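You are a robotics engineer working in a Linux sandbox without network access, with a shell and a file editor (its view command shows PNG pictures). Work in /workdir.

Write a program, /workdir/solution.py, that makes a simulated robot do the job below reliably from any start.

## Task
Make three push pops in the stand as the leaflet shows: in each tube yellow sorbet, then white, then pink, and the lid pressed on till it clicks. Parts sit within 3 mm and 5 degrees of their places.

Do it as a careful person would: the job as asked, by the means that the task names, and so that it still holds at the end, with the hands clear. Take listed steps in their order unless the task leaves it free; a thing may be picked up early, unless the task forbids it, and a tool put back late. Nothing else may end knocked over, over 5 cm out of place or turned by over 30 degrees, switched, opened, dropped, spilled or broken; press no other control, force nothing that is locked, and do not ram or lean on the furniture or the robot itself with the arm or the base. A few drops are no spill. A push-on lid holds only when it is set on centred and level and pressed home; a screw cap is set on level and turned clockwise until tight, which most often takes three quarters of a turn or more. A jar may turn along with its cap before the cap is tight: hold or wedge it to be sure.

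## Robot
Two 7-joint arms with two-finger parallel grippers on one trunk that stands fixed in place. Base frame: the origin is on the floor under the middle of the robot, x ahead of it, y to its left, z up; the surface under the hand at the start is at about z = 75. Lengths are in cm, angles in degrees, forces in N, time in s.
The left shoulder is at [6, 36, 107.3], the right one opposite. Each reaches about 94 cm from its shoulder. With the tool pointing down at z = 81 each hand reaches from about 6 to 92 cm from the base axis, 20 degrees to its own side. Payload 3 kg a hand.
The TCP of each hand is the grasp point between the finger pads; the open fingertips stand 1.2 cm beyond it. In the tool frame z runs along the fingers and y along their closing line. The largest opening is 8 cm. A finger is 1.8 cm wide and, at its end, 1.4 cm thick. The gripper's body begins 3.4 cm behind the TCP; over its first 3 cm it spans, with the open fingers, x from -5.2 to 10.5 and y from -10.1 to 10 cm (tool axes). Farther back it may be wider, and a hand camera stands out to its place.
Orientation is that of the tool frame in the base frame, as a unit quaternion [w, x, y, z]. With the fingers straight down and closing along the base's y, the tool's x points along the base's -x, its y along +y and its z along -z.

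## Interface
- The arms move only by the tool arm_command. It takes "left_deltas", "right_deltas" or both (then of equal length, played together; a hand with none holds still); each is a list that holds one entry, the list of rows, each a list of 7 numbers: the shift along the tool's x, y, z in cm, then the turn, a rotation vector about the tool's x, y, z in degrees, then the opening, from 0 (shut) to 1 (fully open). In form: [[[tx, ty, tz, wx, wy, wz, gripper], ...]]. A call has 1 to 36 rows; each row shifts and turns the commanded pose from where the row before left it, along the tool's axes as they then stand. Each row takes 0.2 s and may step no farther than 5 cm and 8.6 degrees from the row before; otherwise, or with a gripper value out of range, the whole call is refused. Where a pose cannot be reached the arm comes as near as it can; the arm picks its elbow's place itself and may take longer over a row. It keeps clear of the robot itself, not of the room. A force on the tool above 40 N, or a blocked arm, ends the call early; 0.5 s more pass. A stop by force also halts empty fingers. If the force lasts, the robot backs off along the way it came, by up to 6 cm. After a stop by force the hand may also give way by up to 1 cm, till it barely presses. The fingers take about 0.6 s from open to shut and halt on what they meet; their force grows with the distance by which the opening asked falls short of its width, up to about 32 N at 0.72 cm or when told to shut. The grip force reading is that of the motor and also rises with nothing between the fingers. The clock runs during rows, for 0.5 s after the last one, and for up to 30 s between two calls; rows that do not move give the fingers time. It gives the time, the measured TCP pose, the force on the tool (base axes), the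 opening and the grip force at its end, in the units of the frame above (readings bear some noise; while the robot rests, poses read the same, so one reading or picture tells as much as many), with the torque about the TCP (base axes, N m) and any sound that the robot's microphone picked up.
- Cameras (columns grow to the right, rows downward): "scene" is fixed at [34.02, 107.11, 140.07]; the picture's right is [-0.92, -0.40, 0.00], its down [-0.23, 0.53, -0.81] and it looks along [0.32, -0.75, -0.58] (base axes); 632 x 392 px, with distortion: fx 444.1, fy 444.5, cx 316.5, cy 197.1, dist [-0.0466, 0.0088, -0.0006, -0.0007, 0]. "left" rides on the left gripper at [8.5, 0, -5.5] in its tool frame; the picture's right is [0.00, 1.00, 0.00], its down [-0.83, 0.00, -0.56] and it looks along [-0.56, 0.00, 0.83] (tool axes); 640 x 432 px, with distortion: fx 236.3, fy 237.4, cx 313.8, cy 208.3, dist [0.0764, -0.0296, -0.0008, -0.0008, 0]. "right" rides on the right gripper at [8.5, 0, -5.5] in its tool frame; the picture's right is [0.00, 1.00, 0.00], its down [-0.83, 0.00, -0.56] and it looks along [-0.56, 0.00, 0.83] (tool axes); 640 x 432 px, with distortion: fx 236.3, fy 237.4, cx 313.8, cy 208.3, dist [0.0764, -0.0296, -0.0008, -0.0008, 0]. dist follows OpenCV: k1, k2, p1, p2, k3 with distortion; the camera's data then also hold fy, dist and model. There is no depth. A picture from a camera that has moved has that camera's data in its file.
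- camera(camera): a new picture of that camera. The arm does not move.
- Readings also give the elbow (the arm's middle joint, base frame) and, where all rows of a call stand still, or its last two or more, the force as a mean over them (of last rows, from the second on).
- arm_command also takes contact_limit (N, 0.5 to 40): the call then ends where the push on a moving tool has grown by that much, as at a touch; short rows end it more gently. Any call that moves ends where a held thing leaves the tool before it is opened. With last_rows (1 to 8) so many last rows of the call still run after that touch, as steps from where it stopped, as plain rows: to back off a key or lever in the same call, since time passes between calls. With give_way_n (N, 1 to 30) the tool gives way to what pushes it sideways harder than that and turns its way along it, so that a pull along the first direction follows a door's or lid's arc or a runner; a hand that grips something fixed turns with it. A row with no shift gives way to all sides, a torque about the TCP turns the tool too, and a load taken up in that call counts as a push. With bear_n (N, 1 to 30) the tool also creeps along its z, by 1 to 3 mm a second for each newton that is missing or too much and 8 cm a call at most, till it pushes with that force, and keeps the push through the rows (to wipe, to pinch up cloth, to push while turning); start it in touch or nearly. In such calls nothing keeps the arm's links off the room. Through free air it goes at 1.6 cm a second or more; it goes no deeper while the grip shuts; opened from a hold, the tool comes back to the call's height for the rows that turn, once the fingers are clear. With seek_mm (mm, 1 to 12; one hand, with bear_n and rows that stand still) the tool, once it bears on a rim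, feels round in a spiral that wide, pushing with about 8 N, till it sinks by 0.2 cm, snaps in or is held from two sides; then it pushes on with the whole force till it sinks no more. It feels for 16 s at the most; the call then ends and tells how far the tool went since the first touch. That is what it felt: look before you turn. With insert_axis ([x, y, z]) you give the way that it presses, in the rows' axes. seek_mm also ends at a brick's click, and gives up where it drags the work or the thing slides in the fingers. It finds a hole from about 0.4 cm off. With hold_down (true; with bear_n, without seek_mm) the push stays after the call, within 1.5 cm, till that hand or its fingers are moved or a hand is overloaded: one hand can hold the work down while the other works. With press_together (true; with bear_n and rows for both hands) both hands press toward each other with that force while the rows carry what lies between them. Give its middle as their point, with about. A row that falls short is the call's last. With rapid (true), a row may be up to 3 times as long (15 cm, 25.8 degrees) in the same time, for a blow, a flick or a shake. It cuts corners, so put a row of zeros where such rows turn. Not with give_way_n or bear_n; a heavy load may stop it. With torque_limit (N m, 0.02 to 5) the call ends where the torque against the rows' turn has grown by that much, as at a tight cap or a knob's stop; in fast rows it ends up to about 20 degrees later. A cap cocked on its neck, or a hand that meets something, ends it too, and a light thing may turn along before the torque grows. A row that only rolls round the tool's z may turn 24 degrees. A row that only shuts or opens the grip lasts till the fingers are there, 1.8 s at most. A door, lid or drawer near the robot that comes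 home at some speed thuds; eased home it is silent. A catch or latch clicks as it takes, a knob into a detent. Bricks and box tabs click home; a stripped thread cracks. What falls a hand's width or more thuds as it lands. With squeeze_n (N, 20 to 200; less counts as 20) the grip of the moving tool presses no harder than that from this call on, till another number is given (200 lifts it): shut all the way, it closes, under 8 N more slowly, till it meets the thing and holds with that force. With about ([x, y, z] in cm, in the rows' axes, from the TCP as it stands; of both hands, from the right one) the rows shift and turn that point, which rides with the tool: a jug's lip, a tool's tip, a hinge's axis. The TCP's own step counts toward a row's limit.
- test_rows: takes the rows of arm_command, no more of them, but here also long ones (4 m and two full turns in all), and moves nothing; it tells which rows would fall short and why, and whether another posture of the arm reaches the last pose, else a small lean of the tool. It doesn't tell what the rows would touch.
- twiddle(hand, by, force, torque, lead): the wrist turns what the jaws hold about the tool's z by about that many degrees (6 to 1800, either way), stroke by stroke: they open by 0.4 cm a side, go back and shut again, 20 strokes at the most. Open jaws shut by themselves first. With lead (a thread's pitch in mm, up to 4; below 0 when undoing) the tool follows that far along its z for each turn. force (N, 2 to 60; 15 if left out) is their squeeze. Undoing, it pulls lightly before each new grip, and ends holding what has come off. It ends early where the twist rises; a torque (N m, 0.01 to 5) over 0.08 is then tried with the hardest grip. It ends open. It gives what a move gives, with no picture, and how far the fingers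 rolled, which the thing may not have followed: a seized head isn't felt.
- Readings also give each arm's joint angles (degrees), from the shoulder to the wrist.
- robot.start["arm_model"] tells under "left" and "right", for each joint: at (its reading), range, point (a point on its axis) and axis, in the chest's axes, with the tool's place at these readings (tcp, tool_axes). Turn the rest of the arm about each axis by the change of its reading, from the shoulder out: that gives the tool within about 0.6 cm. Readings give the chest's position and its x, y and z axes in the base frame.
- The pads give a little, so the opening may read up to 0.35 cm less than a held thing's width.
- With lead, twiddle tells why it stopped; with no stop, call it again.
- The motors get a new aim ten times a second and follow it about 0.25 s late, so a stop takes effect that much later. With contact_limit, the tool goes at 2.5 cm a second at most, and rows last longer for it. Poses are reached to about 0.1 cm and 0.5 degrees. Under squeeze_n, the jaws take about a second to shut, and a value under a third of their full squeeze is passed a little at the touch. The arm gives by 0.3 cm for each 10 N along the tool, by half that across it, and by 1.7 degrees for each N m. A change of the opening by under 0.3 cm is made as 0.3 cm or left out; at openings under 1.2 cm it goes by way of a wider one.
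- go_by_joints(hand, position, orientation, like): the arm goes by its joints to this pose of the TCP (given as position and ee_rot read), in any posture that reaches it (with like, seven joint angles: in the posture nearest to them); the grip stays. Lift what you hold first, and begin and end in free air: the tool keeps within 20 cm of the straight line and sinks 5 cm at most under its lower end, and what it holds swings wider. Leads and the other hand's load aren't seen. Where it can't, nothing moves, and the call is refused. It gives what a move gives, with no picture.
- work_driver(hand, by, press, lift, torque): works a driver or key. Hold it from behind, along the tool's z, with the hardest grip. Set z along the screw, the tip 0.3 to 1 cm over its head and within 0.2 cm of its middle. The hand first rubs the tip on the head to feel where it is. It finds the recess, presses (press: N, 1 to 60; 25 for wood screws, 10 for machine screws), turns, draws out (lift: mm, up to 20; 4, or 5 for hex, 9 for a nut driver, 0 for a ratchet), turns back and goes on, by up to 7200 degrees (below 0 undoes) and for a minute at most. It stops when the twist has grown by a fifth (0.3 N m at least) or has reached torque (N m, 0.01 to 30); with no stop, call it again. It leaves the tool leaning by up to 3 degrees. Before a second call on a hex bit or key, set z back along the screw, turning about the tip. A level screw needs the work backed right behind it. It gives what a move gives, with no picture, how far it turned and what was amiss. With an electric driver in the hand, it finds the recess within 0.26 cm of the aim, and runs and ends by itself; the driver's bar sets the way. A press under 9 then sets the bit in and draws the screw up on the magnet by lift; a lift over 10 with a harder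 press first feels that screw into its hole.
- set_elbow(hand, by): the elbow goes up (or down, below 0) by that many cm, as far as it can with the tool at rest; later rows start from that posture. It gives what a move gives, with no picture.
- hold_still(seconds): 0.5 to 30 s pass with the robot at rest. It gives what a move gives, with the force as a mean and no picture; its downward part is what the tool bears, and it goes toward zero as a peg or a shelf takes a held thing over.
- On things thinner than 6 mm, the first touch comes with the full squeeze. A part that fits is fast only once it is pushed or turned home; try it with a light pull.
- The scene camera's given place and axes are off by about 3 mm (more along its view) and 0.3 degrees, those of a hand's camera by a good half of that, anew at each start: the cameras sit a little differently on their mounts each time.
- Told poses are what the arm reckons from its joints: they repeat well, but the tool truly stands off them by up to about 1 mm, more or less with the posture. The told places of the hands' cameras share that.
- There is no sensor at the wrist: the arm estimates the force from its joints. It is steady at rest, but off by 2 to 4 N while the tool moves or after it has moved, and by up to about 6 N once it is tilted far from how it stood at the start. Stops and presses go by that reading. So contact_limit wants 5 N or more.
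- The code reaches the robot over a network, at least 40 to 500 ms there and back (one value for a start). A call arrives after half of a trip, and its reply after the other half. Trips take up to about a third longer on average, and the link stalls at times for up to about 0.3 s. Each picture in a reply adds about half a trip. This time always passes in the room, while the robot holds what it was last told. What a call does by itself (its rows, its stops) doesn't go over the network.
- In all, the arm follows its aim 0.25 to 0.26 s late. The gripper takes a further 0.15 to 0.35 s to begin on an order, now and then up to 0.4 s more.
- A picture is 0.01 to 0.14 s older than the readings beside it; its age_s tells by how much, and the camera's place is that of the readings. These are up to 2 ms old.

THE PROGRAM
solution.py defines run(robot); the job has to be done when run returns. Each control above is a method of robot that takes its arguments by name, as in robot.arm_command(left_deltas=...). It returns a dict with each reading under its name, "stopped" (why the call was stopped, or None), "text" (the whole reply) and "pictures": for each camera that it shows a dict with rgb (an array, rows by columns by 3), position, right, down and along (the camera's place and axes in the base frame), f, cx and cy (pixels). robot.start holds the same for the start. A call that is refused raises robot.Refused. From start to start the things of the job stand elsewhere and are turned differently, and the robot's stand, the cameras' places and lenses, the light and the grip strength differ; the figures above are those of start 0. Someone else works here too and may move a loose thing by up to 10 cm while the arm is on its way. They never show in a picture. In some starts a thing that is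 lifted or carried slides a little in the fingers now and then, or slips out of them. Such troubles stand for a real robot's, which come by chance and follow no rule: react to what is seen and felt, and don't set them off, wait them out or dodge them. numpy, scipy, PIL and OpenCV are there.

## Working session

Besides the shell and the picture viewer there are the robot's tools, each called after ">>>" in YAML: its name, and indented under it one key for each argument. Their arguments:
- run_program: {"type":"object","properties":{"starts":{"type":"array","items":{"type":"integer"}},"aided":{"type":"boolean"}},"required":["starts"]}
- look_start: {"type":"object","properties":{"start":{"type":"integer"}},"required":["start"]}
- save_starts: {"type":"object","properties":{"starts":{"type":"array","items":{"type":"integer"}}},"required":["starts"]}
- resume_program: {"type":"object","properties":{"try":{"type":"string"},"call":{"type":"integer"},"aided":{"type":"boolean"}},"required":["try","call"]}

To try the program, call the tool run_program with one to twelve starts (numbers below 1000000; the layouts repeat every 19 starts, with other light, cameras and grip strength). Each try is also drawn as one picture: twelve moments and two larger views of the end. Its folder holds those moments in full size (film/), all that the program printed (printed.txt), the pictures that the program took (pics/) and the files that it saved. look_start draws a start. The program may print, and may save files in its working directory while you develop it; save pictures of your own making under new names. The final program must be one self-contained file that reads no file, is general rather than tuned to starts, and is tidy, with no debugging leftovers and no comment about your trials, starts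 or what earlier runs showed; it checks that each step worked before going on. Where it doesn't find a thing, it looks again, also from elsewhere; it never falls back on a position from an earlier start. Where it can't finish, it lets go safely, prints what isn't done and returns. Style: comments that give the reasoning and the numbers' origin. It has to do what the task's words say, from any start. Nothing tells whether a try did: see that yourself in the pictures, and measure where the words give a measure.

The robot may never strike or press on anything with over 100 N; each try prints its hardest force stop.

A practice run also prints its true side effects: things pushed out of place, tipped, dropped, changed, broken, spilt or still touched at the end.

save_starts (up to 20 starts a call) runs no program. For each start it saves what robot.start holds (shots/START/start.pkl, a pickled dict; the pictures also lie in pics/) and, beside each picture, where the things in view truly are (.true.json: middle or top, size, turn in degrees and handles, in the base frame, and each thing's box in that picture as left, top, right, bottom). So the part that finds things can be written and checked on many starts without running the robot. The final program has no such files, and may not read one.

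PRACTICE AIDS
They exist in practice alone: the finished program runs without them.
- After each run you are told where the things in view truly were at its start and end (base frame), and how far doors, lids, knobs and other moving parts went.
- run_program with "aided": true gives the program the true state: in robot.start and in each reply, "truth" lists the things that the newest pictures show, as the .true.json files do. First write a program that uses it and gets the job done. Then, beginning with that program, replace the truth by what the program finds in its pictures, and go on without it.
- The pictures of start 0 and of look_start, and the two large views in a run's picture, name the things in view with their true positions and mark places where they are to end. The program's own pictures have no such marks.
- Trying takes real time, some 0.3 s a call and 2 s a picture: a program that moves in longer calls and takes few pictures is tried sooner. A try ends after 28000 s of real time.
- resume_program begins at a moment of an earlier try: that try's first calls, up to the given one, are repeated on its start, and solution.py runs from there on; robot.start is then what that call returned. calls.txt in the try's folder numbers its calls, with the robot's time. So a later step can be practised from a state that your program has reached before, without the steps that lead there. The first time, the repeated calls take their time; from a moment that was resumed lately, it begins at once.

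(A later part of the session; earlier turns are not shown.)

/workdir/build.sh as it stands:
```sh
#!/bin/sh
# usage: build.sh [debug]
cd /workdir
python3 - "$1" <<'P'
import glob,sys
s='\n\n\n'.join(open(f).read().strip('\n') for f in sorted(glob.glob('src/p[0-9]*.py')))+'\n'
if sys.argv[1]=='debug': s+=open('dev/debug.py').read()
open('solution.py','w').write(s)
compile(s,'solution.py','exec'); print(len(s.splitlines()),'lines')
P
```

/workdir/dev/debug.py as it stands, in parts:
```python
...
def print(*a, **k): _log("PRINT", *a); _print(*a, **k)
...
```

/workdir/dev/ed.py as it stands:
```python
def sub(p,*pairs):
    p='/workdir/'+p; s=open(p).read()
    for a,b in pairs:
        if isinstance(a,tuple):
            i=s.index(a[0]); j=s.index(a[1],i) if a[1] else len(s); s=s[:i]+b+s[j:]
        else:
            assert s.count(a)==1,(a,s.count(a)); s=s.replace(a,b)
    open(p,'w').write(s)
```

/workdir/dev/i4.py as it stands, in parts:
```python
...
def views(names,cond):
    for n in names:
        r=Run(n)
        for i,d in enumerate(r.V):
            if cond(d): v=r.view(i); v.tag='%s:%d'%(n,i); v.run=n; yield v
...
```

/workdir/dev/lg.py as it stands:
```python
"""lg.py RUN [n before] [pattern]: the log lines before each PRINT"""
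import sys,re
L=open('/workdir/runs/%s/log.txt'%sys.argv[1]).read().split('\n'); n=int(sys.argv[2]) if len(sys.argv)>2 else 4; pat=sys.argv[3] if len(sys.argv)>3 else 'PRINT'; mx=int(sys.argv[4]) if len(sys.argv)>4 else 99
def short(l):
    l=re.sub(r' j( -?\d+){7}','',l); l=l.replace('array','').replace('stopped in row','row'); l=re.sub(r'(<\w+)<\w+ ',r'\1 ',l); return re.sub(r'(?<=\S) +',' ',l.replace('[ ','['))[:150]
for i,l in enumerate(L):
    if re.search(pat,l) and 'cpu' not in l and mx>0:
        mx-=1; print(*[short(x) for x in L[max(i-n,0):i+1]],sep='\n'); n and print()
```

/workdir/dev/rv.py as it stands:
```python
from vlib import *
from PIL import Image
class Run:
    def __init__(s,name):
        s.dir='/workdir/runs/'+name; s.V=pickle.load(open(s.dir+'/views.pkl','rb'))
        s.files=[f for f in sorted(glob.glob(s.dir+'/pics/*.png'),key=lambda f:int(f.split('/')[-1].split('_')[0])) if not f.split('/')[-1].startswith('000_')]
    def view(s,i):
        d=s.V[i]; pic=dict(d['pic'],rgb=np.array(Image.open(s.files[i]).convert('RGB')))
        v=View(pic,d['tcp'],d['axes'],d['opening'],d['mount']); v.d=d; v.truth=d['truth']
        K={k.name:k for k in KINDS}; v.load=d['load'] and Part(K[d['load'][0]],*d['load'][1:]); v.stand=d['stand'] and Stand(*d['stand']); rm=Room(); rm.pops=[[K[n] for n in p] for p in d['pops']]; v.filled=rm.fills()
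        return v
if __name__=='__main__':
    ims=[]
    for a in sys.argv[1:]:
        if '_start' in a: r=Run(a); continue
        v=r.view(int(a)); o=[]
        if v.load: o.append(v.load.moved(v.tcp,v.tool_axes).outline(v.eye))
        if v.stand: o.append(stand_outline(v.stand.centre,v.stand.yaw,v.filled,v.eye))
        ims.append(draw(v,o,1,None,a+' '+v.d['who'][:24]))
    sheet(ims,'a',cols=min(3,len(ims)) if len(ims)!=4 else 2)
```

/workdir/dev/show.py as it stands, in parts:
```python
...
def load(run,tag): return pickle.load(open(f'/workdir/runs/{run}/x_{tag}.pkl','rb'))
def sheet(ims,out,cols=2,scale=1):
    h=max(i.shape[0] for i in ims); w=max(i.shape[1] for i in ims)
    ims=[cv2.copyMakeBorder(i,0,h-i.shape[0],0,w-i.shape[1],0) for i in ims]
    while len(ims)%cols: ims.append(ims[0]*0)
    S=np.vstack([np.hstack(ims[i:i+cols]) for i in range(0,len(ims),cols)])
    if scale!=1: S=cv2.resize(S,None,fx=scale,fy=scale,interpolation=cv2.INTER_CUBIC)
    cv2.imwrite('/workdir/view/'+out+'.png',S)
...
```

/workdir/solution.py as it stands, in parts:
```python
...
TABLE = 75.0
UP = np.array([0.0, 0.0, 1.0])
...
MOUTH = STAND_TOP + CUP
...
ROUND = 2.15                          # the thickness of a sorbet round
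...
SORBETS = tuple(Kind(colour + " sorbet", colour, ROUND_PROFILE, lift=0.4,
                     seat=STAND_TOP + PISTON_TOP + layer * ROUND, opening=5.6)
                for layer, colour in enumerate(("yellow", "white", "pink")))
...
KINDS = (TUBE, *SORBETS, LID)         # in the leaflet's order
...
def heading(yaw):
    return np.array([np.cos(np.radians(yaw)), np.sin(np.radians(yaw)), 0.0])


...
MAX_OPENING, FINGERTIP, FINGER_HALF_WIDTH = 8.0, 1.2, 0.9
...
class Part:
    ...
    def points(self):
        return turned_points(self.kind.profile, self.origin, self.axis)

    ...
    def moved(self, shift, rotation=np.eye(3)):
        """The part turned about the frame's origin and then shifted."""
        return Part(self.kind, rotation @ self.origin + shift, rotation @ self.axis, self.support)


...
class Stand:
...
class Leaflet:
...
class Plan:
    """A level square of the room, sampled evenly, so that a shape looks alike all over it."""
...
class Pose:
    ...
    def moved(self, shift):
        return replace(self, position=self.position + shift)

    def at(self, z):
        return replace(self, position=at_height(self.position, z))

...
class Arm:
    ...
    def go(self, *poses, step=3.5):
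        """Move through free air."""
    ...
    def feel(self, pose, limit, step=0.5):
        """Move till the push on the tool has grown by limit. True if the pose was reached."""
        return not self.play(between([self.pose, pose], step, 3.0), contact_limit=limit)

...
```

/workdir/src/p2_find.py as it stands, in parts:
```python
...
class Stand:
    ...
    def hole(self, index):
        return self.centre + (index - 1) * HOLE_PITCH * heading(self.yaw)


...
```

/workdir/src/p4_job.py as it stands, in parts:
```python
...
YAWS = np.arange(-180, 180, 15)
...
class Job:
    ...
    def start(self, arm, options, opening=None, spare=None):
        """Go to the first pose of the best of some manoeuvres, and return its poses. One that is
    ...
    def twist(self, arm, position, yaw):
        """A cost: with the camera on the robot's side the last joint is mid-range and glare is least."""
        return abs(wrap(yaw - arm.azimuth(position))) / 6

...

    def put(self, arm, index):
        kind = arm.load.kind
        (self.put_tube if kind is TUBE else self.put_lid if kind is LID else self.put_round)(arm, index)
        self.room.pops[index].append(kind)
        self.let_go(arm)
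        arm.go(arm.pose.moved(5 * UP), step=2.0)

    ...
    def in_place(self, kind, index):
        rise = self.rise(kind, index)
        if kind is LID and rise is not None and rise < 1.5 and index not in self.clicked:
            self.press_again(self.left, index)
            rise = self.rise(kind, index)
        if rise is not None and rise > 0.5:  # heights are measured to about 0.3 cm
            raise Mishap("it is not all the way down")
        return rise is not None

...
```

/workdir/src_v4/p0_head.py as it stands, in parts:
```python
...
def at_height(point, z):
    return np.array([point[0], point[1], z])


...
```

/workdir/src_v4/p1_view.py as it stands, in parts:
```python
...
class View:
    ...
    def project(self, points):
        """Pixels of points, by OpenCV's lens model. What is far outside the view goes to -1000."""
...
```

>>> run_program:
  starts: [66,67,68,69,70,71,78,79,80,81]
  aided: true

```text
start 66: the program ran to its end; ended at 696 s after 564 calls; force stops 0; side effects: none; picture: runs/027_start66/film.png
truly, at the start (base frame, cm): push pop stand middle [51.9, 30.8, 78.9], turned 60.0 degrees; push pop tube middle [72.5, 68.3, 78.0], turned -115.0 degrees; passion fruit sorbet round middle [57.6, 8.5, 76.5], turned -87.0 degrees; coconut sorbet round middle [64.6, 8.8, 76.5], turned -87.0 degrees; raspberry sorbet round middle [71.6, 9.2, 76.5], turned -87.0 degrees; push pop tube middle [69.4, 61.7, 78.0], turned -115.0 degrees; passion fruit sorbet round middle [58.0, 1.5, 76.5], turned -87.0 degrees; coconut sorbet round middle [65.0, 1.8, 76.5], turned -87.0 degrees; raspberry sorbet round middle [72.0, 2.2, 76.5], turned -87.0 degrees; push pop tube middle [66.4, 55.2, 78.0], turned -115.0 degrees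; passion fruit sorbet round middle [58.4, -5.5, 76.5], turned -87.0 degrees; coconut sorbet round middle [65.3, -5.2, 76.5], turned -87.0 degrees; raspberry sorbet round middle [72.3, -4.8, 76.5], turned -87.0 degrees; push pop lid middle [68.1, 42.6, 75.7], turned -79.0 degrees; push pop lid middle [72.5, 34.0, 75.7], turned -117.0 degrees; push pop lid middle [73.2, 23.1, 75.7], turned -57.0 degrees
truly, at the end (base frame, cm): push pop stand middle [51.9, 30.8, 78.9], turned 60.0 degrees; push pop tube middle [55.6, 37.4, 83.1], turned -122.0 degrees; passion fruit sorbet round middle [48.3, 24.1, 84.4], turned -97.0 degrees; coconut sorbet round middle [48.1, 24.2, 86.5], turned -87.0 degrees; raspberry sorbet round middle [48.2, 24.3, 88.7], turned -101.0 degrees; push pop tube middle [51.8, 30.9, 83.1], turned -138.0 degrees; passion fruit sorbet round middle [51.7, 30.8, 84.4], turned -90.0 degrees; coconut sorbet round middle [51.9, 31.0, 86.5], turned -88.0 degrees; push pop tube middle [48.2, 24.2, 83.1], turned -135.0 degrees; push pop lid middle [48.2, 24.2, 89.8], turned -63.0 degrees; push pop lid middle [51.8, 30.9, 89.8], turned -117.0 degrees; push pop lid middle [55.6, 37.4, 89.8], turned -40.0 degrees; basket hoop middle [61.0, -35.0, 75.8], turned -90.0 degrees; juice pan middle [62.8, -52.5, 76.3], turned -90.0 degrees; pulp bag middle [75.0, -34.5, 78.1], turned 0.0 degrees; pulp bag middle [75.0, -40.5, 78.1], turned 0.0 degrees
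pink sorbet for place 3, attempt 1: the pink sorbet is not where it was
cpu 64 pics 122

start 67: the program ran to its end; ended at 656 s after 532 calls; force stops 0; side effects: none; picture: runs/027_start67/film.png
truly, at the start (base frame, cm): push pop stand middle [60.1, 35.0, 78.9], turned 100.0 degrees; push pop tube middle [69.4, 73.8, 78.0], turned -93.0 degrees; passion fruit sorbet round middle [67.4, 14.0, 76.5], turned -115.0 degrees; coconut sorbet round middle [73.8, 11.1, 76.5], turned -115.0 degrees; raspberry sorbet round middle [80.1, 8.1, 76.5], turned -115.0 degrees; push pop tube middle [69.0, 66.6, 78.0], turned -93.0 degrees; passion fruit sorbet round middle [64.5, 7.6, 76.5], turned -115.0 degrees; coconut sorbet round middle [70.9, 4.7, 76.5], turned -115.0 degrees; raspberry sorbet round middle [77.2, 1.8, 76.5], turned -115.0 degrees; push pop tube middle [68.7, 59.4, 78.0], turned -93.0 degrees; passion fruit sorbet round middle [61.6, 1.3, 76.5], turned -115.0 degrees; coconut sorbet round middle [67.9, -1.6, 76.5], turned -115.0 degrees; raspberry sorbet round middle [74.3, -4.6, 76.5], turned -115.0 degrees; push pop lid middle [72.9, 50.0, 75.7], turned 25.0 degrees; push pop lid middle [73.2, 35.5, 75.7], turned 11.0 degrees; push pop lid middle [77.5, 25.7, 75.7], turned -124.0 degrees
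truly, at the end (base frame, cm): push pop stand middle [60.1, 35.0, 78.9], turned 100.0 degrees; push pop tube middle [61.4, 27.7, 83.1], turned -53.0 degrees; passion fruit sorbet round middle [60.0, 35.1, 84.4], turned -70.0 degrees; coconut sorbet round middle [60.0, 35.0, 86.5], turned -83.0 degrees; raspberry sorbet round middle [60.2, 35.0, 88.7], turned -90.0 degrees; push pop tube middle [60.1, 35.1, 83.1], turned -41.0 degrees; passion fruit sorbet round middle [58.8, 42.5, 84.4], turned -70.0 degrees; coconut sorbet round middle [58.8, 42.5, 86.5], turned -70.0 degrees; raspberry sorbet round middle [58.9, 42.4, 88.7], turned -61.0 degrees; push pop tube middle [58.8, 42.4, 83.1], turned -39.0 degrees; passion fruit sorbet round middle [61.5, 27.6, 84.4], turned -74.0 degrees; coconut sorbet round middle [61.6, 27.6, 86.5], turned -74.0 degrees; raspberry sorbet round middle [61.5, 27.8, 88.7], turned -74.0 degrees; push pop lid middle [60.1, 35.1, 89.8], turned 49.0 degrees; push pop lid middle [58.8, 42.4, 89.8], turned 6.0 degrees; push pop lid middle [61.4, 27.7, 89.8], turned -69.0 degrees
cpu 56 pics 114

start 68: the program ran to its end; ended at 841 s after 668 calls; force stops 0; side effects: none; picture: runs/027_start68/film.png
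truly, at the start (base frame, cm): push pop stand middle [56.2, 36.3, 78.9], turned 77.0 degrees; push pop tube middle [65.7, 74.5, 78.0], turned -105.0 degrees; passion fruit sorbet round middle [61.7, 14.0, 76.5], turned -82.0 degrees; coconut sorbet round middle [68.6, 14.9, 76.5], turned -82.0 degrees; raspberry sorbet round middle [75.5, 15.9, 76.5], turned -82.0 degrees; push pop tube middle [63.8, 67.5, 78.0], turned -105.0 degrees; passion fruit sorbet round middle [62.6, 7.0, 76.5], turned -82.0 degrees; coconut sorbet round middle [69.6, 8.0, 76.5], turned -82.0 degrees; raspberry sorbet round middle [76.5, 9.0, 76.5], turned -82.0 degrees; push pop tube middle [61.9, 60.6, 78.0], turned -105.0 degrees; passion fruit sorbet round middle [63.6, 0.1, 76.5], turned -82.0 degrees; coconut sorbet round middle [70.5, 1.1, 76.5], turned -82.0 degrees; raspberry sorbet round middle [77.5, 2.0, 76.5], turned -82.0 degrees; push pop lid middle [80.5, 63.1, 75.7], turned -83.0 degrees; push pop lid middle [72.0, 44.9, 75.7], turned 48.0 degrees; push pop lid middle [75.8, 33.2, 75.7], turned -86.0 degrees
truly, at the end (base frame, cm): push pop stand middle [50.3, 34.1, 78.9], turned 76.0 degrees; push pop tube middle [52.1, 41.4, 83.1], turned -122.0 degrees; passion fruit sorbet round middle [48.5, 26.9, 85.1], turned -71.0 degrees; coconut sorbet round middle [50.3, 33.9, 86.5], turned -80.0 degrees; raspberry sorbet round middle [50.3, 34.0, 88.7], turned -80.0 degrees; push pop tube middle [50.3, 34.1, 83.1], turned -120.0 degrees; passion fruit sorbet round middle [50.2, 34.0, 84.4], turned -66.0 degrees; coconut sorbet round middle [52.1, 41.3, 86.5], turned -65.0 degrees; raspberry sorbet round middle [52.0, 41.5, 88.7], turned -80.0 degrees; push pop tube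 middle [48.5, 26.9, 83.1], turned -139.0 degrees; passion fruit sorbet round middle [52.1, 41.4, 84.4], turned -66.0 degrees; coconut sorbet round middle [70.5, 1.1, 76.5], turned -82.0 degrees; raspberry sorbet round middle [77.5, 2.0, 76.5], turned -82.0 degrees; push pop lid middle [80.5, 63.1, 75.7], turned -83.0 degrees; push pop lid middle [50.3, 34.1, 89.8], turned 64.0 degrees; push pop lid middle [52.1, 41.4, 89.8], turned -68.0 degrees
tube for place 1, attempt 1: the stand is not where it was
yellow sorbet for place 1, attempt 1: it is not all the way down
yellow sorbet for place 1, attempt 2: it is not all the way down
yellow sorbet for place 1, attempt 3: it is not all the way down
yellow sorbet for place 1, attempt 4: it is not all the way down
yellow sorbet for place 1, attempt 5: it is not all the way down
yellow sorbet for place 1, attempt 6: it is not all the way down
yellow sorbet for place 1, attempt 7: it is not all the way down
Not done: pop 1 lacks its yellow sorbet and what follows.
cpu 151 pics 144

start 69: the program ran to its end; ended at 822 s after 607 calls; force stops 0; side effects: none; picture: runs/027_start69/film.png
truly, at the start (base frame, cm): push pop stand middle [47.9, 31.5, 78.9], turned -75.0 degrees; push pop tube middle [68.6, 61.6, 78.0], turned -97.0 degrees; passion fruit sorbet round middle [52.7, 1.9, 76.5], turned -84.0 degrees; coconut sorbet round middle [59.6, 2.7, 76.5], turned -84.0 degrees; raspberry sorbet round middle [66.6, 3.5, 76.5], turned -84.0 degrees; push pop tube middle [67.8, 54.4, 78.0], turned -97.0 degrees; passion fruit sorbet round middle [53.5, -5.0, 76.5], turned -84.0 degrees; coconut sorbet round middle [60.4, -4.2, 76.5], turned -84.0 degrees; raspberry sorbet round middle [67.4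, -3.5, 76.5], turned -84.0 degrees; push pop tube middle [67.0, 47.3, 78.0], turned -97.0 degrees; passion fruit sorbet round middle [54.2, -12.0, 76.5], turned -84.0 degrees; coconut sorbet round middle [61.2, -11.2, 76.5], turned -84.0 degrees; raspberry sorbet round middle [68.2, -10.4, 76.5], turned -84.0 degrees; push pop lid middle [63.1, 35.5, 75.7], turned -120.0 degrees; push pop lid middle [75.5, 29.2, 75.7], turned 112.0 degrees; push pop lid middle [70.3, 13.2, 75.7], turned 178.0 degrees
truly, at the end (base frame, cm): push pop stand middle [47.9, 31.5, 78.9], turned -75.0 degrees; push pop tube middle [49.7, 24.2, 83.1], turned -35.0 degrees; passion fruit sorbet round middle [46.0, 38.9, 84.4], turned -38.0 degrees; coconut sorbet round middle [45.9, 38.8, 86.5], turned -42.0 degrees; raspberry sorbet round middle [46.1, 38.7, 88.7], turned -38.0 degrees; push pop tube middle [47.9, 31.5, 83.1], turned -19.0 degrees; passion fruit sorbet round middle [47.9, 31.6, 84.4], turned -45.0 degrees; coconut sorbet round middle [48.0, 31.6, 86.5], turned -41.0 degrees; push pop tube middle [46.0, 38.7, 83.1], turned 118.0 degrees; coconut sorbet round middle [49.8, 24.1, 86.5], turned -24.0 degrees; push pop lid middle [46.0, 38.7, 89.8], turned -118.0 degrees; push pop lid middle [47.9, 31.5, 89.8], turned 96.0 degrees; push pop lid middle [49.7, 24.2, 89.8], turned -153.0 degrees; basket hoop middle [61.0, -40.0, 75.8], turned -90.0 degrees; pulp bag middle [75.0, -39.5, 78.1], turned 0.0 degrees; pulp bag middle [75.0, -45.5, 78.1], turned 0.0 degrees
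yellow sorbet for place 2, attempt 1: the yellow sorbet is not where it was
lid for place 2, attempt 1: the fingers met something on the way to the lid
cpu 85 pics 131

start 70: the program ran to its end; ended at 761 s after 527 calls; force stops 0; side effects: none; picture: runs/027_start70/film.png
truly, at the start (base frame, cm): push pop stand middle [59.1, 26.0, 78.9], turned -4.0 degrees; push pop tube middle [69.3, 61.3, 78.0], turned -88.0 degrees; passion fruit sorbet round middle [48.9, 9.8, 76.5], turned -89.0 degrees; coconut sorbet round middle [55.9, 9.9, 76.5], turned -89.0 degrees; raspberry sorbet round middle [62.8, 10.0, 76.5], turned -89.0 degrees; push pop tube middle [69.6, 54.1, 78.0], turned -88.0 degrees; passion fruit sorbet round middle [49.0, 2.8, 76.5], turned -89.0 degrees; coconut sorbet round middle [56.0, 2.9, 76.5], turned -89.0 degrees; raspberry sorbet round middle [63.0, 3.0, 76.5], turned -89.0 degrees; push pop tube middle [69.9, 46.9, 78.0], turned -88.0 degrees; passion fruit sorbet round middle [49.1, -4.2, 76.5], turned -89.0 degrees; coconut sorbet round middle [56.1, -4.1, 76.5], turned -89.0 degrees; raspberry sorbet round middle [63.1, -4.0, 76.5], turned -89.0 degrees; push pop lid middle [62.4, 36.6, 75.7], turned 1.0 degrees; push pop lid middle [45.3, 37.9, 75.7], turned 146.0 degrees; push pop lid middle [74.6, 11.2, 75.7], turned -125.0 degrees
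truly, at the end (base frame, cm): push pop stand middle [59.1, 25.9, 78.9], turned -4.0 degrees; push pop tube middle [66.6, 25.5, 83.1], turned 172.0 degrees; passion fruit sorbet round middle [51.7, 26.4, 84.4], turned -147.0 degrees; coconut sorbet round middle [51.6, 26.3, 86.5], turned -151.0 degrees; raspberry sorbet round middle [51.6, 26.4, 88.7], turned -139.0 degrees; push pop tube middle [59.2, 25.9, 83.1], turned 156.0 degrees; passion fruit sorbet round middle [59.1, 26.0, 84.4], turned -137.0 degrees; coconut sorbet round middle [59.2, 26.0, 86.5], turned -154.0 degrees; push pop tube middle [51.6, 26.4, 83.1], turned -171.0 degrees; passion fruit sorbet round middle [66.6, 25.6, 84.4], turned -139.0 degrees; coconut sorbet round middle [66.5, 25.3, 86.5], turned -140.0 degrees; push pop lid middle [59.2, 25.9, 89.8], turned 13.0 degrees; push pop lid middle [51.6, 26.4, 89.8], turned 99.0 degrees; push pop lid middle [66.6, 25.5, 89.8], turned -174.0 degrees; basket hoop middle [61.0, -40.0, 75.8], turned -90.0 degrees; pulp bag middle [75.0, -39.5, 78.1], turned 0.0 degrees
cpu 54 pics 114

start 71: the program ran to its end; ended at 879 s after 646 calls; force stops 0; side effects: none; picture: runs/027_start71/film.png
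truly, at the start (base frame, cm): push pop stand middle [52.4, 32.3, 78.9], turned 25.0 degrees; push pop tube middle [55.5, 68.5, 78.0], turned -86.0 degrees; passion fruit sorbet round middle [47.6, 4.9, 76.5], turned -82.0 degrees; coconut sorbet round middle [54.6, 5.9, 76.5], turned -82.0 degrees; raspberry sorbet round middle [61.5, 6.9, 76.5], turned -82.0 degrees; push pop tube middle [56.0, 61.3, 78.0], turned -86.0 degrees; passion fruit sorbet round middle [48.6, -2.0, 76.5], turned -82.0 degrees; coconut sorbet round middle [55.5, -1.0, 76.5], turned -82.0 degrees; raspberry sorbet round middle [62.5, 0.0, 76.5], turned -82.0 degrees; push pop tube middle [56.4, 54.1, 78.0], turned -86.0 degrees; passion fruit sorbet round middle [49.6, -8.9, 76.5], turned -82.0 degrees; coconut sorbet round middle [56.5, -8.0, 76.5], turned -82.0 degrees; raspberry sorbet round middle [63.5, -7.0, 76.5], turned -82.0 degrees; push pop lid middle [70.2, 45.6, 75.7], turned -91.0 degrees; push pop lid middle [75.7, 34.9, 75.7], turned -132.0 degrees; push pop lid middle [75.2, 24.3, 75.7], turned 120.0 degrees
truly, at the end (base frame, cm): push pop stand middle [52.4, 32.3, 78.9], turned 25.0 degrees; push pop tube middle [59.2, 35.4, 83.1], turned -159.0 degrees; passion fruit sorbet round middle [45.5, 29.2, 85.3], turned -110.0 degrees; coconut sorbet round middle [52.4, 32.0, 86.5], turned -116.0 degrees; raspberry sorbet round middle [52.4, 32.3, 88.7], turned -117.0 degrees; push pop tube middle [52.4, 32.2, 83.1], turned -160.0 degrees; passion fruit sorbet round middle [52.2, 32.2, 84.4], turned -99.0 degrees; coconut sorbet round middle [59.2, 35.5, 86.5], turned -121.0 degrees; raspberry sorbet round middle [59.1, 35.4, 88.7], turned -116.0 degrees; push pop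 tube middle [45.5, 29.2, 83.1], turned -157.0 degrees; passion fruit sorbet round middle [59.2, 35.3, 84.4], turned -102.0 degrees; coconut sorbet round middle [56.5, -8.0, 76.5], turned -82.0 degrees; raspberry sorbet round middle [63.5, -7.0, 76.5], turned -82.0 degrees; push pop lid middle [52.4, 32.2, 89.8], turned -126.0 degrees; push pop lid middle [59.2, 35.4, 89.8], turned -152.0 degrees; push pop lid middle [75.2, 24.3, 75.7], turned 120.0 degrees
yellow sorbet for place 1, attempt 1: it is not all the way down
yellow sorbet for place 1, attempt 2: it is not all the way down
yellow sorbet for place 1, attempt 3: it is not all the way down
yellow sorbet for place 1, attempt 4: it is not all the way down
yellow sorbet for place 1, attempt 5: it is not all the way down
yellow sorbet for place 1, attempt 6: it is not all the way down
yellow sorbet for place 1, attempt 7: it is not all the way down
Not done: pop 1 lacks its yellow sorbet and what follows.
white sorbet for place 3, attempt 1: the white sorbet is not where it was
cpu 148 pics 144

start 78: the program ran to its end; ended at 700 s after 600 calls; force stops 0; side effects: none; picture: runs/027_start78/film.png
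truly, at the start (base frame, cm): push pop stand middle [55.5, 35.7, 78.9], turned 0.0 degrees; push pop tube middle [67.7, 63.2, 78.0], turned -108.0 degrees; passion fruit sorbet round middle [53.5, 3.6, 76.5], turned -66.0 degrees; coconut sorbet round middle [59.9, 6.5, 76.5], turned -66.0 degrees; raspberry sorbet round middle [66.3, 9.4, 76.5], turned -66.0 degrees; push pop tube middle [65.4, 56.3, 78.0], turned -108.0 degrees; passion fruit sorbet round middle [56.3, -2.8, 76.5], turned -66.0 degrees; coconut sorbet round middle [62.7, 0.1, 76.5], turned -66.0 degrees; raspberry sorbet round middle [69.1, 3.0, 76.5], turned -66.0 degrees; push pop tube middle [63.2, 49.5, 78.0], turned -108.0 degrees; passion fruit sorbet round middle [59.2, -9.1, 76.5], turned -66.0 degrees; coconut sorbet round middle [65.6, -6.3, 76.5], turned -66.0 degrees; raspberry sorbet round middle [72.0, -3.4, 76.5], turned -66.0 degrees; push pop lid middle [72.6, 32.3, 75.7], turned 42.0 degrees; push pop lid middle [80.4, 45.9, 75.7], turned -100.0 degrees; push pop lid middle [79.4, 21.5, 75.7], turned -51.0 degrees
truly, at the end (base frame, cm): push pop stand middle [55.5, 35.7, 78.9], turned 0.0 degrees; push pop tube middle [63.0, 35.6, 83.1], turned 165.0 degrees; passion fruit sorbet round middle [48.1, 35.6, 84.4], turned -126.0 degrees; coconut sorbet round middle [47.9, 35.7, 86.5], turned 36.0 degrees; push pop tube middle [55.5, 35.7, 83.1], turned 175.0 degrees; passion fruit sorbet round middle [55.4, 35.6, 84.4], turned -112.0 degrees; coconut sorbet round middle [55.6, 35.6, 86.5], turned -126.0 degrees; push pop tube middle [48.0, 35.7, 83.1], turned -146.0 degrees; passion fruit sorbet round middle [63.1, 35.6, 84.4], turned -110.0 degrees; coconut sorbet round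 middle [63.0, 35.7, 86.5], turned -126.0 degrees; push pop lid middle [48.0, 35.7, 89.8], turned 27.0 degrees; push pop lid middle [55.5, 35.7, 89.8], turned -175.0 degrees; push pop lid middle [63.0, 35.6, 89.8], turned -96.0 degrees; basket hoop middle [66.0, -35.0, 75.8], turned -90.0 degrees; juice pan middle [67.8, -52.5, 76.3], turned -90.0 degrees; tube rest middle [67.7, 55.6, 75.6], turned -108.0 degrees
white sorbet for place 1, attempt 1: the white sorbet sits badly in the fingers
lid for place 2, attempt 1: the lid is not where it was
cpu 93 pics 131

start 79: the program ran to its end; ended at 682 s after 569 calls; force stops 0; side effects: none; picture: runs/027_start79/film.png
truly, at the start (base frame, cm): push pop stand middle [50.0, 28.5, 78.9], turned -93.0 degrees; push pop tube middle [59.7, 60.9, 78.0], turned -71.0 degrees; passion fruit sorbet round middle [59.4, 3.4, 76.5], turned -122.0 degrees; coconut sorbet round middle [65.3, -0.4, 76.5], turned -122.0 degrees; raspberry sorbet round middle [71.2, -4.1, 76.5], turned -122.0 degrees; push pop tube middle [62.1, 54.1, 78.0], turned -71.0 degrees; passion fruit sorbet round middle [55.6, -2.5, 76.5], turned -122.0 degrees; coconut sorbet round middle [61.5, -6.3, 76.5], turned -122.0 degrees; raspberry sorbet round middle [67.4, -10.0, 76.5], turned -122.0 degrees; push pop tube middle [64.5, 47.3, 78.0], turned -71.0 degrees; passion fruit sorbet round middle [51.8, -8.4, 76.5], turned -122.0 degrees; coconut sorbet round middle [57.7, -12.2, 76.5], turned -122.0 degrees; raspberry sorbet round middle [63.6, -15.9, 76.5], turned -122.0 degrees; push pop lid middle [66.0, 20.6, 75.7], turned 104.0 degrees; push pop lid middle [71.3, 34.7, 75.7], turned 25.0 degrees; push pop lid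 middle [75.5, 22.5, 75.7], turned -68.0 degrees
truly, at the end (base frame, cm): push pop stand middle [50.0, 28.5, 78.9], turned -93.0 degrees; push pop tube middle [50.0, 28.5, 83.1], turned -51.0 degrees; coconut sorbet round middle [50.3, 35.9, 86.5], turned -95.0 degrees; raspberry sorbet round middle [50.3, 35.9, 88.7], turned -95.0 degrees; push pop tube middle [50.3, 36.0, 83.1], turned -141.0 degrees; passion fruit sorbet round middle [49.7, 21.1, 84.4], turned -99.0 degrees; coconut sorbet round middle [50.1, 28.4, 86.5], turned -93.0 degrees; push pop tube middle [49.6, 21.0, 83.1], turned -52.0 degrees; passion fruit sorbet round middle [49.9, 28.6, 84.4], turned -75.0 degrees; coconut sorbet round middle [49.6, 21.1, 86.5], turned -77.0 degrees; push pop lid middle [50.3, 36.0, 89.8], turned 162.0 degrees; push pop lid middle [50.0, 28.5, 89.8], turned -8.0 degrees; push pop lid middle [49.6, 21.0, 89.8], turned -86.0 degrees; basket hoop middle [61.0, -40.0, 75.8], turned -90.0 degrees; pulp bag middle [75.0, -39.5, 78.1], turned 0.0 degrees; tube rest middle [64.4, 54.9, 75.6], turned -71.0 degrees
yellow sorbet for place 2, attempt 1: the yellow sorbet is not where it was
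cpu 74 pics 122

start 80: the program ran to its end; ended at 830 s after 575 calls; force stops 0; side effects: none; picture: runs/027_start80/film.png
truly, at the start (base frame, cm): push pop stand middle [64.5, 33.1, 78.9], turned -175.0 degrees; push pop tube middle [81.9, 63.2, 78.0], turned -94.0 degrees; passion fruit sorbet round middle [61.4, 15.4, 76.5], turned -91.0 degrees; coconut sorbet round middle [68.4, 15.2, 76.5], turned -91.0 degrees; raspberry sorbet round middle [75.4, 15.1, 76.5], turned -91.0 degrees; push pop tube middle [81.4, 56.0, 78.0], turned -94.0 degrees; passion fruit sorbet round middle [61.3, 8.4, 76.5], turned -91.0 degrees; coconut sorbet round middle [68.3, 8.2, 76.5], turned -91.0 degrees; raspberry sorbet round middle [75.3, 8.1, 76.5], turned -91.0 degrees; push pop tube middle [80.9, 48.8, 78.0], turned -94.0 degrees; passion fruit sorbet round middle [61.2, 1.4, 76.5], turned -91.0 degrees; coconut sorbet round middle [68.2, 1.2, 76.5], turned -91.0 degrees; raspberry sorbet round middle [75.2, 1.1, 76.5], turned -91.0 degrees; push pop lid middle [62.6, 46.5, 75.7], turned -93.0 degrees; push pop lid middle [84.7, 36.1, 75.7], turned -51.0 degrees; push pop lid middle [83.6, 25.5, 75.7], turned -24.0 degrees
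truly, at the end (base frame, cm): push pop stand middle [64.5, 33.1, 78.9], turned -175.0 degrees; push pop tube middle [72.0, 33.7, 83.1], turned -179.0 degrees; passion fruit sorbet round middle [57.1, 32.3, 84.4], turned -164.0 degrees; coconut sorbet round middle [57.2, 32.3, 86.5], turned -138.0 degrees; push pop tube middle [64.5, 33.1, 83.1], turned 178.0 degrees; passion fruit sorbet round middle [64.6, 33.1, 84.4], turned -146.0 degrees; coconut sorbet round middle [64.4, 33.0, 86.5], turned -144.0 degrees; push pop tube middle [57.1, 32.4, 83.1], turned -163.0 degrees; passion fruit sorbet round middle [71.9, 33.9, 84.4], turned -149.0 degrees; coconut sorbet round middle [71.9, 33.7, 86.5], turned -168.0 degrees; push pop lid middle [57.1, 32.4, 89.8], turned -89.0 degrees; push pop lid middle [72.0, 33.7, 89.8], turned -76.0 degrees; push pop lid middle [64.5, 33.1, 89.8], turned -79.0 degrees; basket hoop middle [71.0, -30.0, 75.8], turned -90.0 degrees; juice pan middle [72.8, -47.5, 76.3], turned -90.0 degrees
white sorbet for place 3, attempt 1: the left arm stopped: stopped in row 5 (left hand): the held thing left the tool; the commanded pose is now the measured one
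cpu 73 pics 124

start 81: the program ran to its end; ended at 659 s after 525 calls; force stops 0; side effects: none; picture: runs/027_start81/film.png
truly, at the start (base frame, cm): push pop stand middle [59.0, 29.9, 78.9], turned 29.0 degrees; push pop tube middle [72.1, 65.2, 78.0], turned -90.0 degrees; passion fruit sorbet round middle [65.3, 10.7, 76.5], turned -113.0 degrees; coconut sorbet round middle [71.8, 8.0, 76.5], turned -113.0 degrees; raspberry sorbet round middle [78.2, 5.3, 76.5], turned -113.0 degrees; push pop tube middle [72.1, 58.0, 78.0], turned -90.0 degrees; passion fruit sorbet round middle [62.6, 4.2, 76.5], turned -113.0 degrees; coconut sorbet round middle [69.1, 1.5, 76.5], turned -113.0 degrees; raspberry sorbet round middle [75.5, -1.2, 76.5], turned -113.0 degrees; push pop tube middle [72.1, 50.8, 78.0], turned -90.0 degrees; passion fruit sorbet round middle [59.9, -2.3, 76.5], turned -113.0 degrees; coconut sorbet round middle [66.4, -5.0, 76.5], turned -113.0 degrees; raspberry sorbet round middle [72.8, -7.7, 76.5], turned -113.0 degrees; push pop lid middle [55.7, 51.6, 75.7], turned -153.0 degrees; push pop lid middle [87.0, 60.1, 75.7], turned -49.0 degrees; push pop lid middle [77.8, 35.2, 75.7], turned 30.0 degrees
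truly, at the end (base frame, cm): push pop stand middle [59.0, 29.9, 78.9], turned 29.0 degrees; push pop tube middle [65.6, 33.5, 83.1], turned -157.0 degrees; passion fruit sorbet round middle [52.4, 26.4, 84.4], turned -178.0 degrees; coconut sorbet round middle [52.5, 26.3, 86.5], turned -132.0 degrees; raspberry sorbet round middle [52.4, 26.3, 88.7], turned -174.0 degrees; push pop tube middle [58.9, 29.9, 83.1], turned -168.0 degrees; passion fruit sorbet round middle [59.1, 29.8, 84.4], turned -146.0 degrees; coconut sorbet round middle [58.8, 30.0, 86.5], turned -145.0 degrees; raspberry sorbet round middle [58.8, 30.1, 88.7], turned -145.0 degrees; push pop tube middle [52.4, 26.3, 83.1], turned -137.0 degrees; passion fruit sorbet round middle [65.6, 33.4, 84.4], turned -144.0 degrees; coconut sorbet round middle [65.5, 33.4, 86.5], turned -145.0 degrees; raspberry sorbet round middle [65.5, 33.4, 88.7], turned -144.0 degrees; push pop lid middle [52.4, 26.3, 89.8], turned 161.0 degrees; push pop lid middle [65.6, 33.5, 89.8], turned -81.0 degrees; push pop lid middle [58.9, 29.9, 89.8], turned 43.0 degrees
cpu 58 pics 114
```

```bash
cd /workdir/dev; for r in 68 71; do echo "## $r"; python3 lg.py 027_start$r 17 "not all the way" 1 | grep -v "LOOK.*sight_stand" ; done; python3 - <<'P'
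import pickle
for r in (68,71):
    V=pickle.load(open(f'../runs/027_start{r}/views.pkl','rb'))
    for i,v in enumerate(V):
        if v['who'].startswith('rise'):
            T=[t for t in v['truth'] if 'passion' in t['name'] and t['centre'][2]>84.6]
            if T: print(r,i,T[0]['centre'],T[0]['tilt'],T[0].get('size')); break
P
```

```text
## 68
 298.9 play feel<take 5 [61.77, 13.9, 77.55] F [-0.8, 0.6, 1.3] w 5.5 0.0 
 300.2 play set_opening<close_to 1 [61.74, 13.93, 77.48] F [-1.1, 0.3, 1.6] w 4.09 3.0 
 301.8 LOOK 43 sight_load<take [61.73 13.88 84.47] yaw -15 lean 0 off [-0.02 0.01 -0.09]
 301.8 held yellow sorbet [-0.04 -0.02 2.07] ax -0.0 d [-0.02 -0.02 0. ] s 0.86 err [0.06 -0.06 -0.02] tilt 0
 305.5 held yellow sorbet [-0.05 -0.01 2.07] ax 0.0 d [-0.04 -0.01 0. ] s 0.97 err [0.1 -0.05 -0.01] tilt 0
 305.5 stand [50.4 34.06] 76.3 s 0.80 ('err', ([0.1 , -0.04]))
 308.1 held yellow sorbet [-0.04 -0. 2.08] ax 0.1 d [-0.02 -0. 0.01] s 0.94 err [0.1 -0.11 0.03] tilt 0
 308.1 stand [50.38 34.05] 76.3 s 0.75 ('err', ([0.08, -0.05]))
 310.2 play go<come_to_mouth 1 [48.56, 26.69, 92.55] F [0.2, -1.4, 0.8] w 4.09 2.6 
 311.7 play feel<put_round 4 [48.55, 26.71, 91.52] F [-0.6, -1.1, 0.4] w 4.09 2.8 
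 311.7 LOOK 46 sight_load<put_round [48.54 26.71 91.52] yaw -14 lean -0 off [-0.02 -0.07 0.02]
 311.7 held yellow sorbet [-0.08 -0.02 2.07] ax 0.0 d [-0.06 -0.02 0.01] s 0.84 err [0.11 -0.03 0.02] tilt 0
 314.7 play set_opening<let_go 1 [48.56, 26.72, 91.4] F [-0.9, -1.6, 1.2] w 5.59 0.1 
 317.0 LOOK 47 rise<in_place [54.49 25.39 98.14] yaw -14 lean -0 off [0.07 0.07 -0.06]
 317.0 seated yellow sorbet 1.2 err [0.1 -0.14 -0.83] tilt 26
 317.0 PRINT yellow sorbet for place 1, attempt 1: it is not all the way down

## 71
 263.6 play feel<take 5 [47.74, 4.91, 77.53] F [-1.2, 0.7, 0.0] w 5.48 0.0 
 264.9 play set_opening<close_to 1 [47.73, 4.91, 77.53] F [-1.2, 0.7, 0.0] w 4.05 2.8 
 266.6 LOOK 35 sight_load<take [47.76 4.9 84.55] yaw -30 lean 0 off [0.07 -0.01 -0.01]
 266.6 held yellow sorbet [0.04 0.04 2.12] ax 0.2 d [0. 0.04 -0. ] s 0.95 err [0.05 -0.05 0.01] tilt 0
 270.8 held yellow sorbet [0.05 0.07 2.13] ax 0.3 d [0. 0.07 0.01] s 0.92 err [0.05 0.01 0.05] tilt 0
 270.8 stand [52.4 32.27] 24.8 s 0.80 ('err', ([0. , -0.03]))
 273.5 held yellow sorbet [0.06 0.07 2.13] ax 0.3 d [0.02 0.07 0.01] s 0.95 err [0.06 0.03 0.02] tilt 0
 273.5 stand [52.43 32.27] 24.8 s 0.82 ('err', ([0.03, -0.03]))
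 276.0 play go<come_to_mouth 1 [45.56, 29.0, 92.66] F [-1.0, 1.5, 0.9] w 4.05 3.2 
 277.5 play feel<put_round 4 [45.59, 29.0, 91.5] F [-0.6, 1.5, 0.6] w 4.05 3.0 
 277.5 LOOK 38 sight_load<put_round [45.6 29. 91.48] yaw -65 lean 0 off [0.01 -0.05 -0.03]
 277.5 held yellow sorbet [0.01 0.05 2.12] ax 0.2 d [-0.03 0.05 -0. ] s 0.85 err [0.04 -0.08 0.04] tilt 0
 280.3 play set_opening<let_go 1 [45.6, 29.0, 91.49] F [-0.3, 1.4, 0.7] w 5.56 0.0 
 282.9 LOOK 39 rise<in_place [48.13 23.66 98.19] yaw -65 lean 0 off [0.01 0. -0.01]
 282.9 seated yellow sorbet 1.4 err [0.13 -0.08 -0.92] tilt 26
 282.9 PRINT yellow sorbet for place 1, attempt 1: it is not all the way down

68 47 [48.5, 26.9, 85.2] 26 [4.2, 4.2, 2.2]
71 39 [45.5, 29.2, 85.3] 26 [4.2, 4.2, 2.2]
```

```bash
cd /workdir/dev; python3 - <<'P'
from rv import *
ims=[]
for n,i in (('027_start68',46),('027_start68',47),('027_start71',39)):
    r=Run(n); v=r.view(i); im=v.picture['rgb'][:,:,::-1]
    c=v.project(at_height(v.stand.hole(0),87)[None])[0] if i!=46 else np.array([320,200])
    ims.append(cv2.resize(cv2.getRectSubPix(np.ascontiguousarray(im),(200,200) if i!=46 else (400,400),tuple(map(float,c))),(400,400),interpolation=cv2.INTER_CUBIC))
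sheet(ims,'a',cols=3)
P
```

```text
(no output)
```

View /workdir/view/a.png

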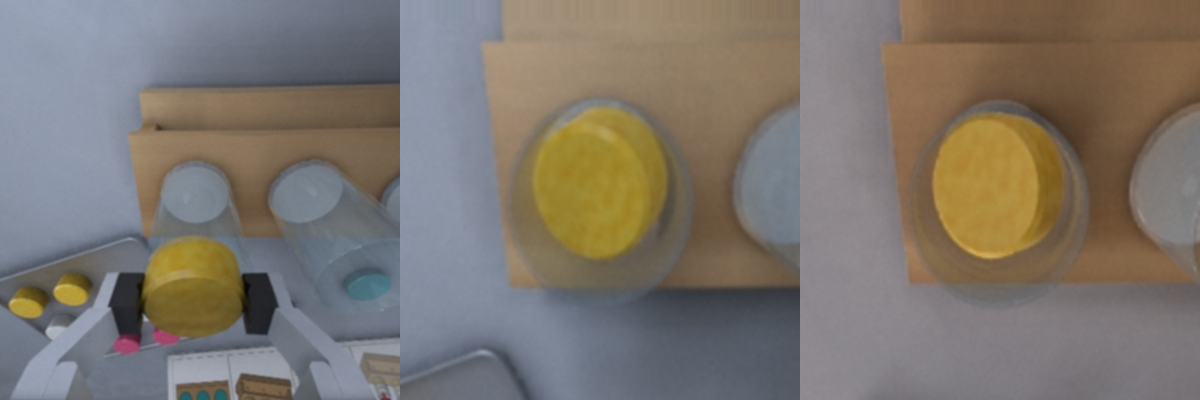

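```bash
cd /workdir/dev; python3 - <<'P'
from ed import sub
sub('src/p4_job.py',
('''    def put(self, arm, index):''','''    def tip_flat(self, arm, kind, index):
        """A round can wedge aslant on its way down. One finger fits into the tube, with its outer
        edge on the axis. It stops 0.5 cm short of squashing the round, which by then falls flat."""
        middle = at_height(self.room.stand.hole(index), kind.seat + ROUND + 0.5 + FINGERTIP)
        poses = [Pose(middle + (arm.opening / 2 + 1.4) * heading(yaw + side), yaw) for yaw in YAWS for side in (90, -90)]
        over, down = self.start(arm, [(self.twist(arm, middle, pose.yaw), [pose.at(MOUTH + 3.5), pose])
                                      for pose in poses], spare=middle)
        if arm.feel(down.moved(1.5 * UP), 6):
            arm.feel(down, 6, step=0.12)
        arm.go(arm.pose.at(over.position[2]), step=1.0)

    def put(self, arm, index):'''),
('''            rise = self.rise(kind, index)
        if rise is not None and rise > 0.5: ''','''            rise = self.rise(kind, index)
        if kind in SORBETS and rise is not None and rise > 0.5:
            self.tip_flat(self.left, kind, index)
            rise = self.rise(kind, index)
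        if rise is not None and rise > 0.5: '''))
P
cat > resume.py <<'P'
"""resume.py RUN LOOK 'code': solution.py = debug build + a run() that restores the Job's state as at that look; prints the call number"""
import sys,pickle,os,re,numpy as np
run,i,code=sys.argv[1],int(sys.argv[2]),sys.argv[3]
os.system('/workdir/build.sh debug'); d=pickle.load(open(f'/workdir/runs/{run}/views.pkl','rb'))[i]; n=int(run.split('start')[1])%19
st=pickle.load(open(f'/workdir/shots/{n}/start.pkl','rb')); L=pickle.load(open('/workdir/dev/leaf.pkl','rb'))[n]
keep={k:st[k] for k in('arm_model','chest position','chest axes')}
def plain(x): return {k:plain(v) for k,v in x.items()} if isinstance(x,dict) else np.asarray(x).tolist()
open('/workdir/solution.py','a').write(f'''

def run(robot):
    robot.start.update({plain(keep)})
    job = Job(robot); K = {{k.name: k for k in KINDS}}; room = job.room; arm = job.left
    arm.rest, job.right.rest = {plain(st['left_joint angles'])}, {plain(st['right_joint angles'])}
    arm.mount = np.array({plain(d['mount'])}); arm.opening = {round(d['opening'],1)}
    room.stand = Stand(np.array({plain(d['stand'][0])}), {d['stand'][1]}); room.leaflet = Leaflet(np.array({plain(L[0])}), {L[1]})
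    room.pops = [[K[n] for n in p] for p in {d['pops']}]
    plan = Plan([58, 36], 60, TABLE, .5); room.bare = plan, np.zeros(plan.points.shape[:2])
    {code}
''')
C=[l.split() for l in open(f'/workdir/runs/{run}/calls.txt')]; k=[j for j,c in enumerate(C) if c[-1]=='camera'][i]; print(C[k-2:k+1])
P
python3 resume.py 027_start68 47 'print(job.in_place(SORBETS[0], 0))'
```

```text
1672 lines
[['227', '317.0', 's', 'arm_command'], ['228', '318.1', 's', 'hold_still'], ['229', '318.2', 's', 'camera']]
```

>>> resume_program:
  try: "027_start68"
  call: 227
  aided: true

```text
start 68: the program ran to its end; ended at 333 s after 13 calls; force stops 0; side effects: none; picture: runs/028_start68/film.png
truly, at the start (base frame, cm): push pop stand middle [56.2, 36.3, 78.9], turned 77.0 degrees; push pop tube middle [65.7, 74.5, 78.0], turned -105.0 degrees; passion fruit sorbet round middle [61.7, 14.0, 76.5], turned -82.0 degrees; coconut sorbet round middle [68.6, 14.9, 76.5], turned -82.0 degrees; raspberry sorbet round middle [75.5, 15.9, 76.5], turned -82.0 degrees; push pop tube middle [63.8, 67.5, 78.0], turned -105.0 degrees; passion fruit sorbet round middle [62.6, 7.0, 76.5], turned -82.0 degrees; coconut sorbet round middle [69.6, 8.0, 76.5], turned -82.0 degrees; raspberry sorbet round middle [76.5, 9.0, 76.5], turned -82.0 degrees; push pop tube middle [61.9, 60.6, 78.0], turned -105.0 degrees; passion fruit sorbet round middle [63.6, 0.1, 76.5], turned -82.0 degrees; coconut sorbet round middle [70.5, 1.1, 76.5], turned -82.0 degrees; raspberry sorbet round middle [77.5, 2.0, 76.5], turned -82.0 degrees; push pop lid middle [80.5, 63.1, 75.7], turned -83.0 degrees; push pop lid middle [72.0, 44.9, 75.7], turned 48.0 degrees; push pop lid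 middle [75.8, 33.2, 75.7], turned -86.0 degrees
truly, at the end (base frame, cm): push pop stand middle [50.3, 34.1, 78.9], turned 76.0 degrees; push pop tube middle [52.1, 41.4, 83.1], turned -123.0 degrees; passion fruit sorbet round middle [48.6, 26.9, 84.4], turned -70.0 degrees; coconut sorbet round middle [68.6, 14.9, 76.5], turned -82.0 degrees; raspberry sorbet round middle [75.5, 15.9, 76.5], turned -82.0 degrees; push pop tube middle [50.3, 34.1, 83.1], turned -121.0 degrees; passion fruit sorbet round middle [62.6, 7.0, 76.5], turned -82.0 degrees; coconut sorbet round middle [69.6, 8.0, 76.5], turned -82.0 degrees; raspberry sorbet round middle [76.5, 9.0, 76.5], turned -82.0 degrees; push pop tube middle [48.5, 26.9, 83.1], turned -139.0 degrees; passion fruit sorbet round middle [63.6, 0.1, 76.5], turned -82.0 degrees; coconut sorbet round middle [70.5, 1.1, 76.5], turned -82.0 degrees; raspberry sorbet round middle [77.5, 2.0, 76.5], turned -82.0 degrees; push pop lid middle [80.5, 63.1, 75.7], turned -83.0 degrees; push pop lid middle [72.0, 44.9, 75.7], turned 48.0 degrees; push pop lid middle [75.8, 33.2, 75.7], turned -86.0 degrees
True
```

```bash
cd /workdir; ls; ./build.sh; wc -l solution.py src/*.py; cat build.sh
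```

```text
__pycache__
build.sh
dev
pics
runs
shots
solution.py
src
src_old
src_v2
src_v3
src_v4
start0
truth.py
view
1579 lines
  1579 solution.py
   174 src/p0_head.py
   270 src/p1_view.py
   336 src/p2_find.py
   315 src/p3_move.py
   484 src/p4_job.py
  3158 total
#!/bin/sh
# usage: build.sh [debug]
cd /workdir
python3 - "$1" <<'P'
import glob,sys
s='\n\n\n'.join(open(f).read().strip('\n') for f in sorted(glob.glob('src/p[0-9]*.py')))+'\n'
if sys.argv[1]=='debug': s+=open('dev/debug.py').read()
open('solution.py','w').write(s)
compile(s,'solution.py','exec'); print(len(s.splitlines()),'lines')
P
```

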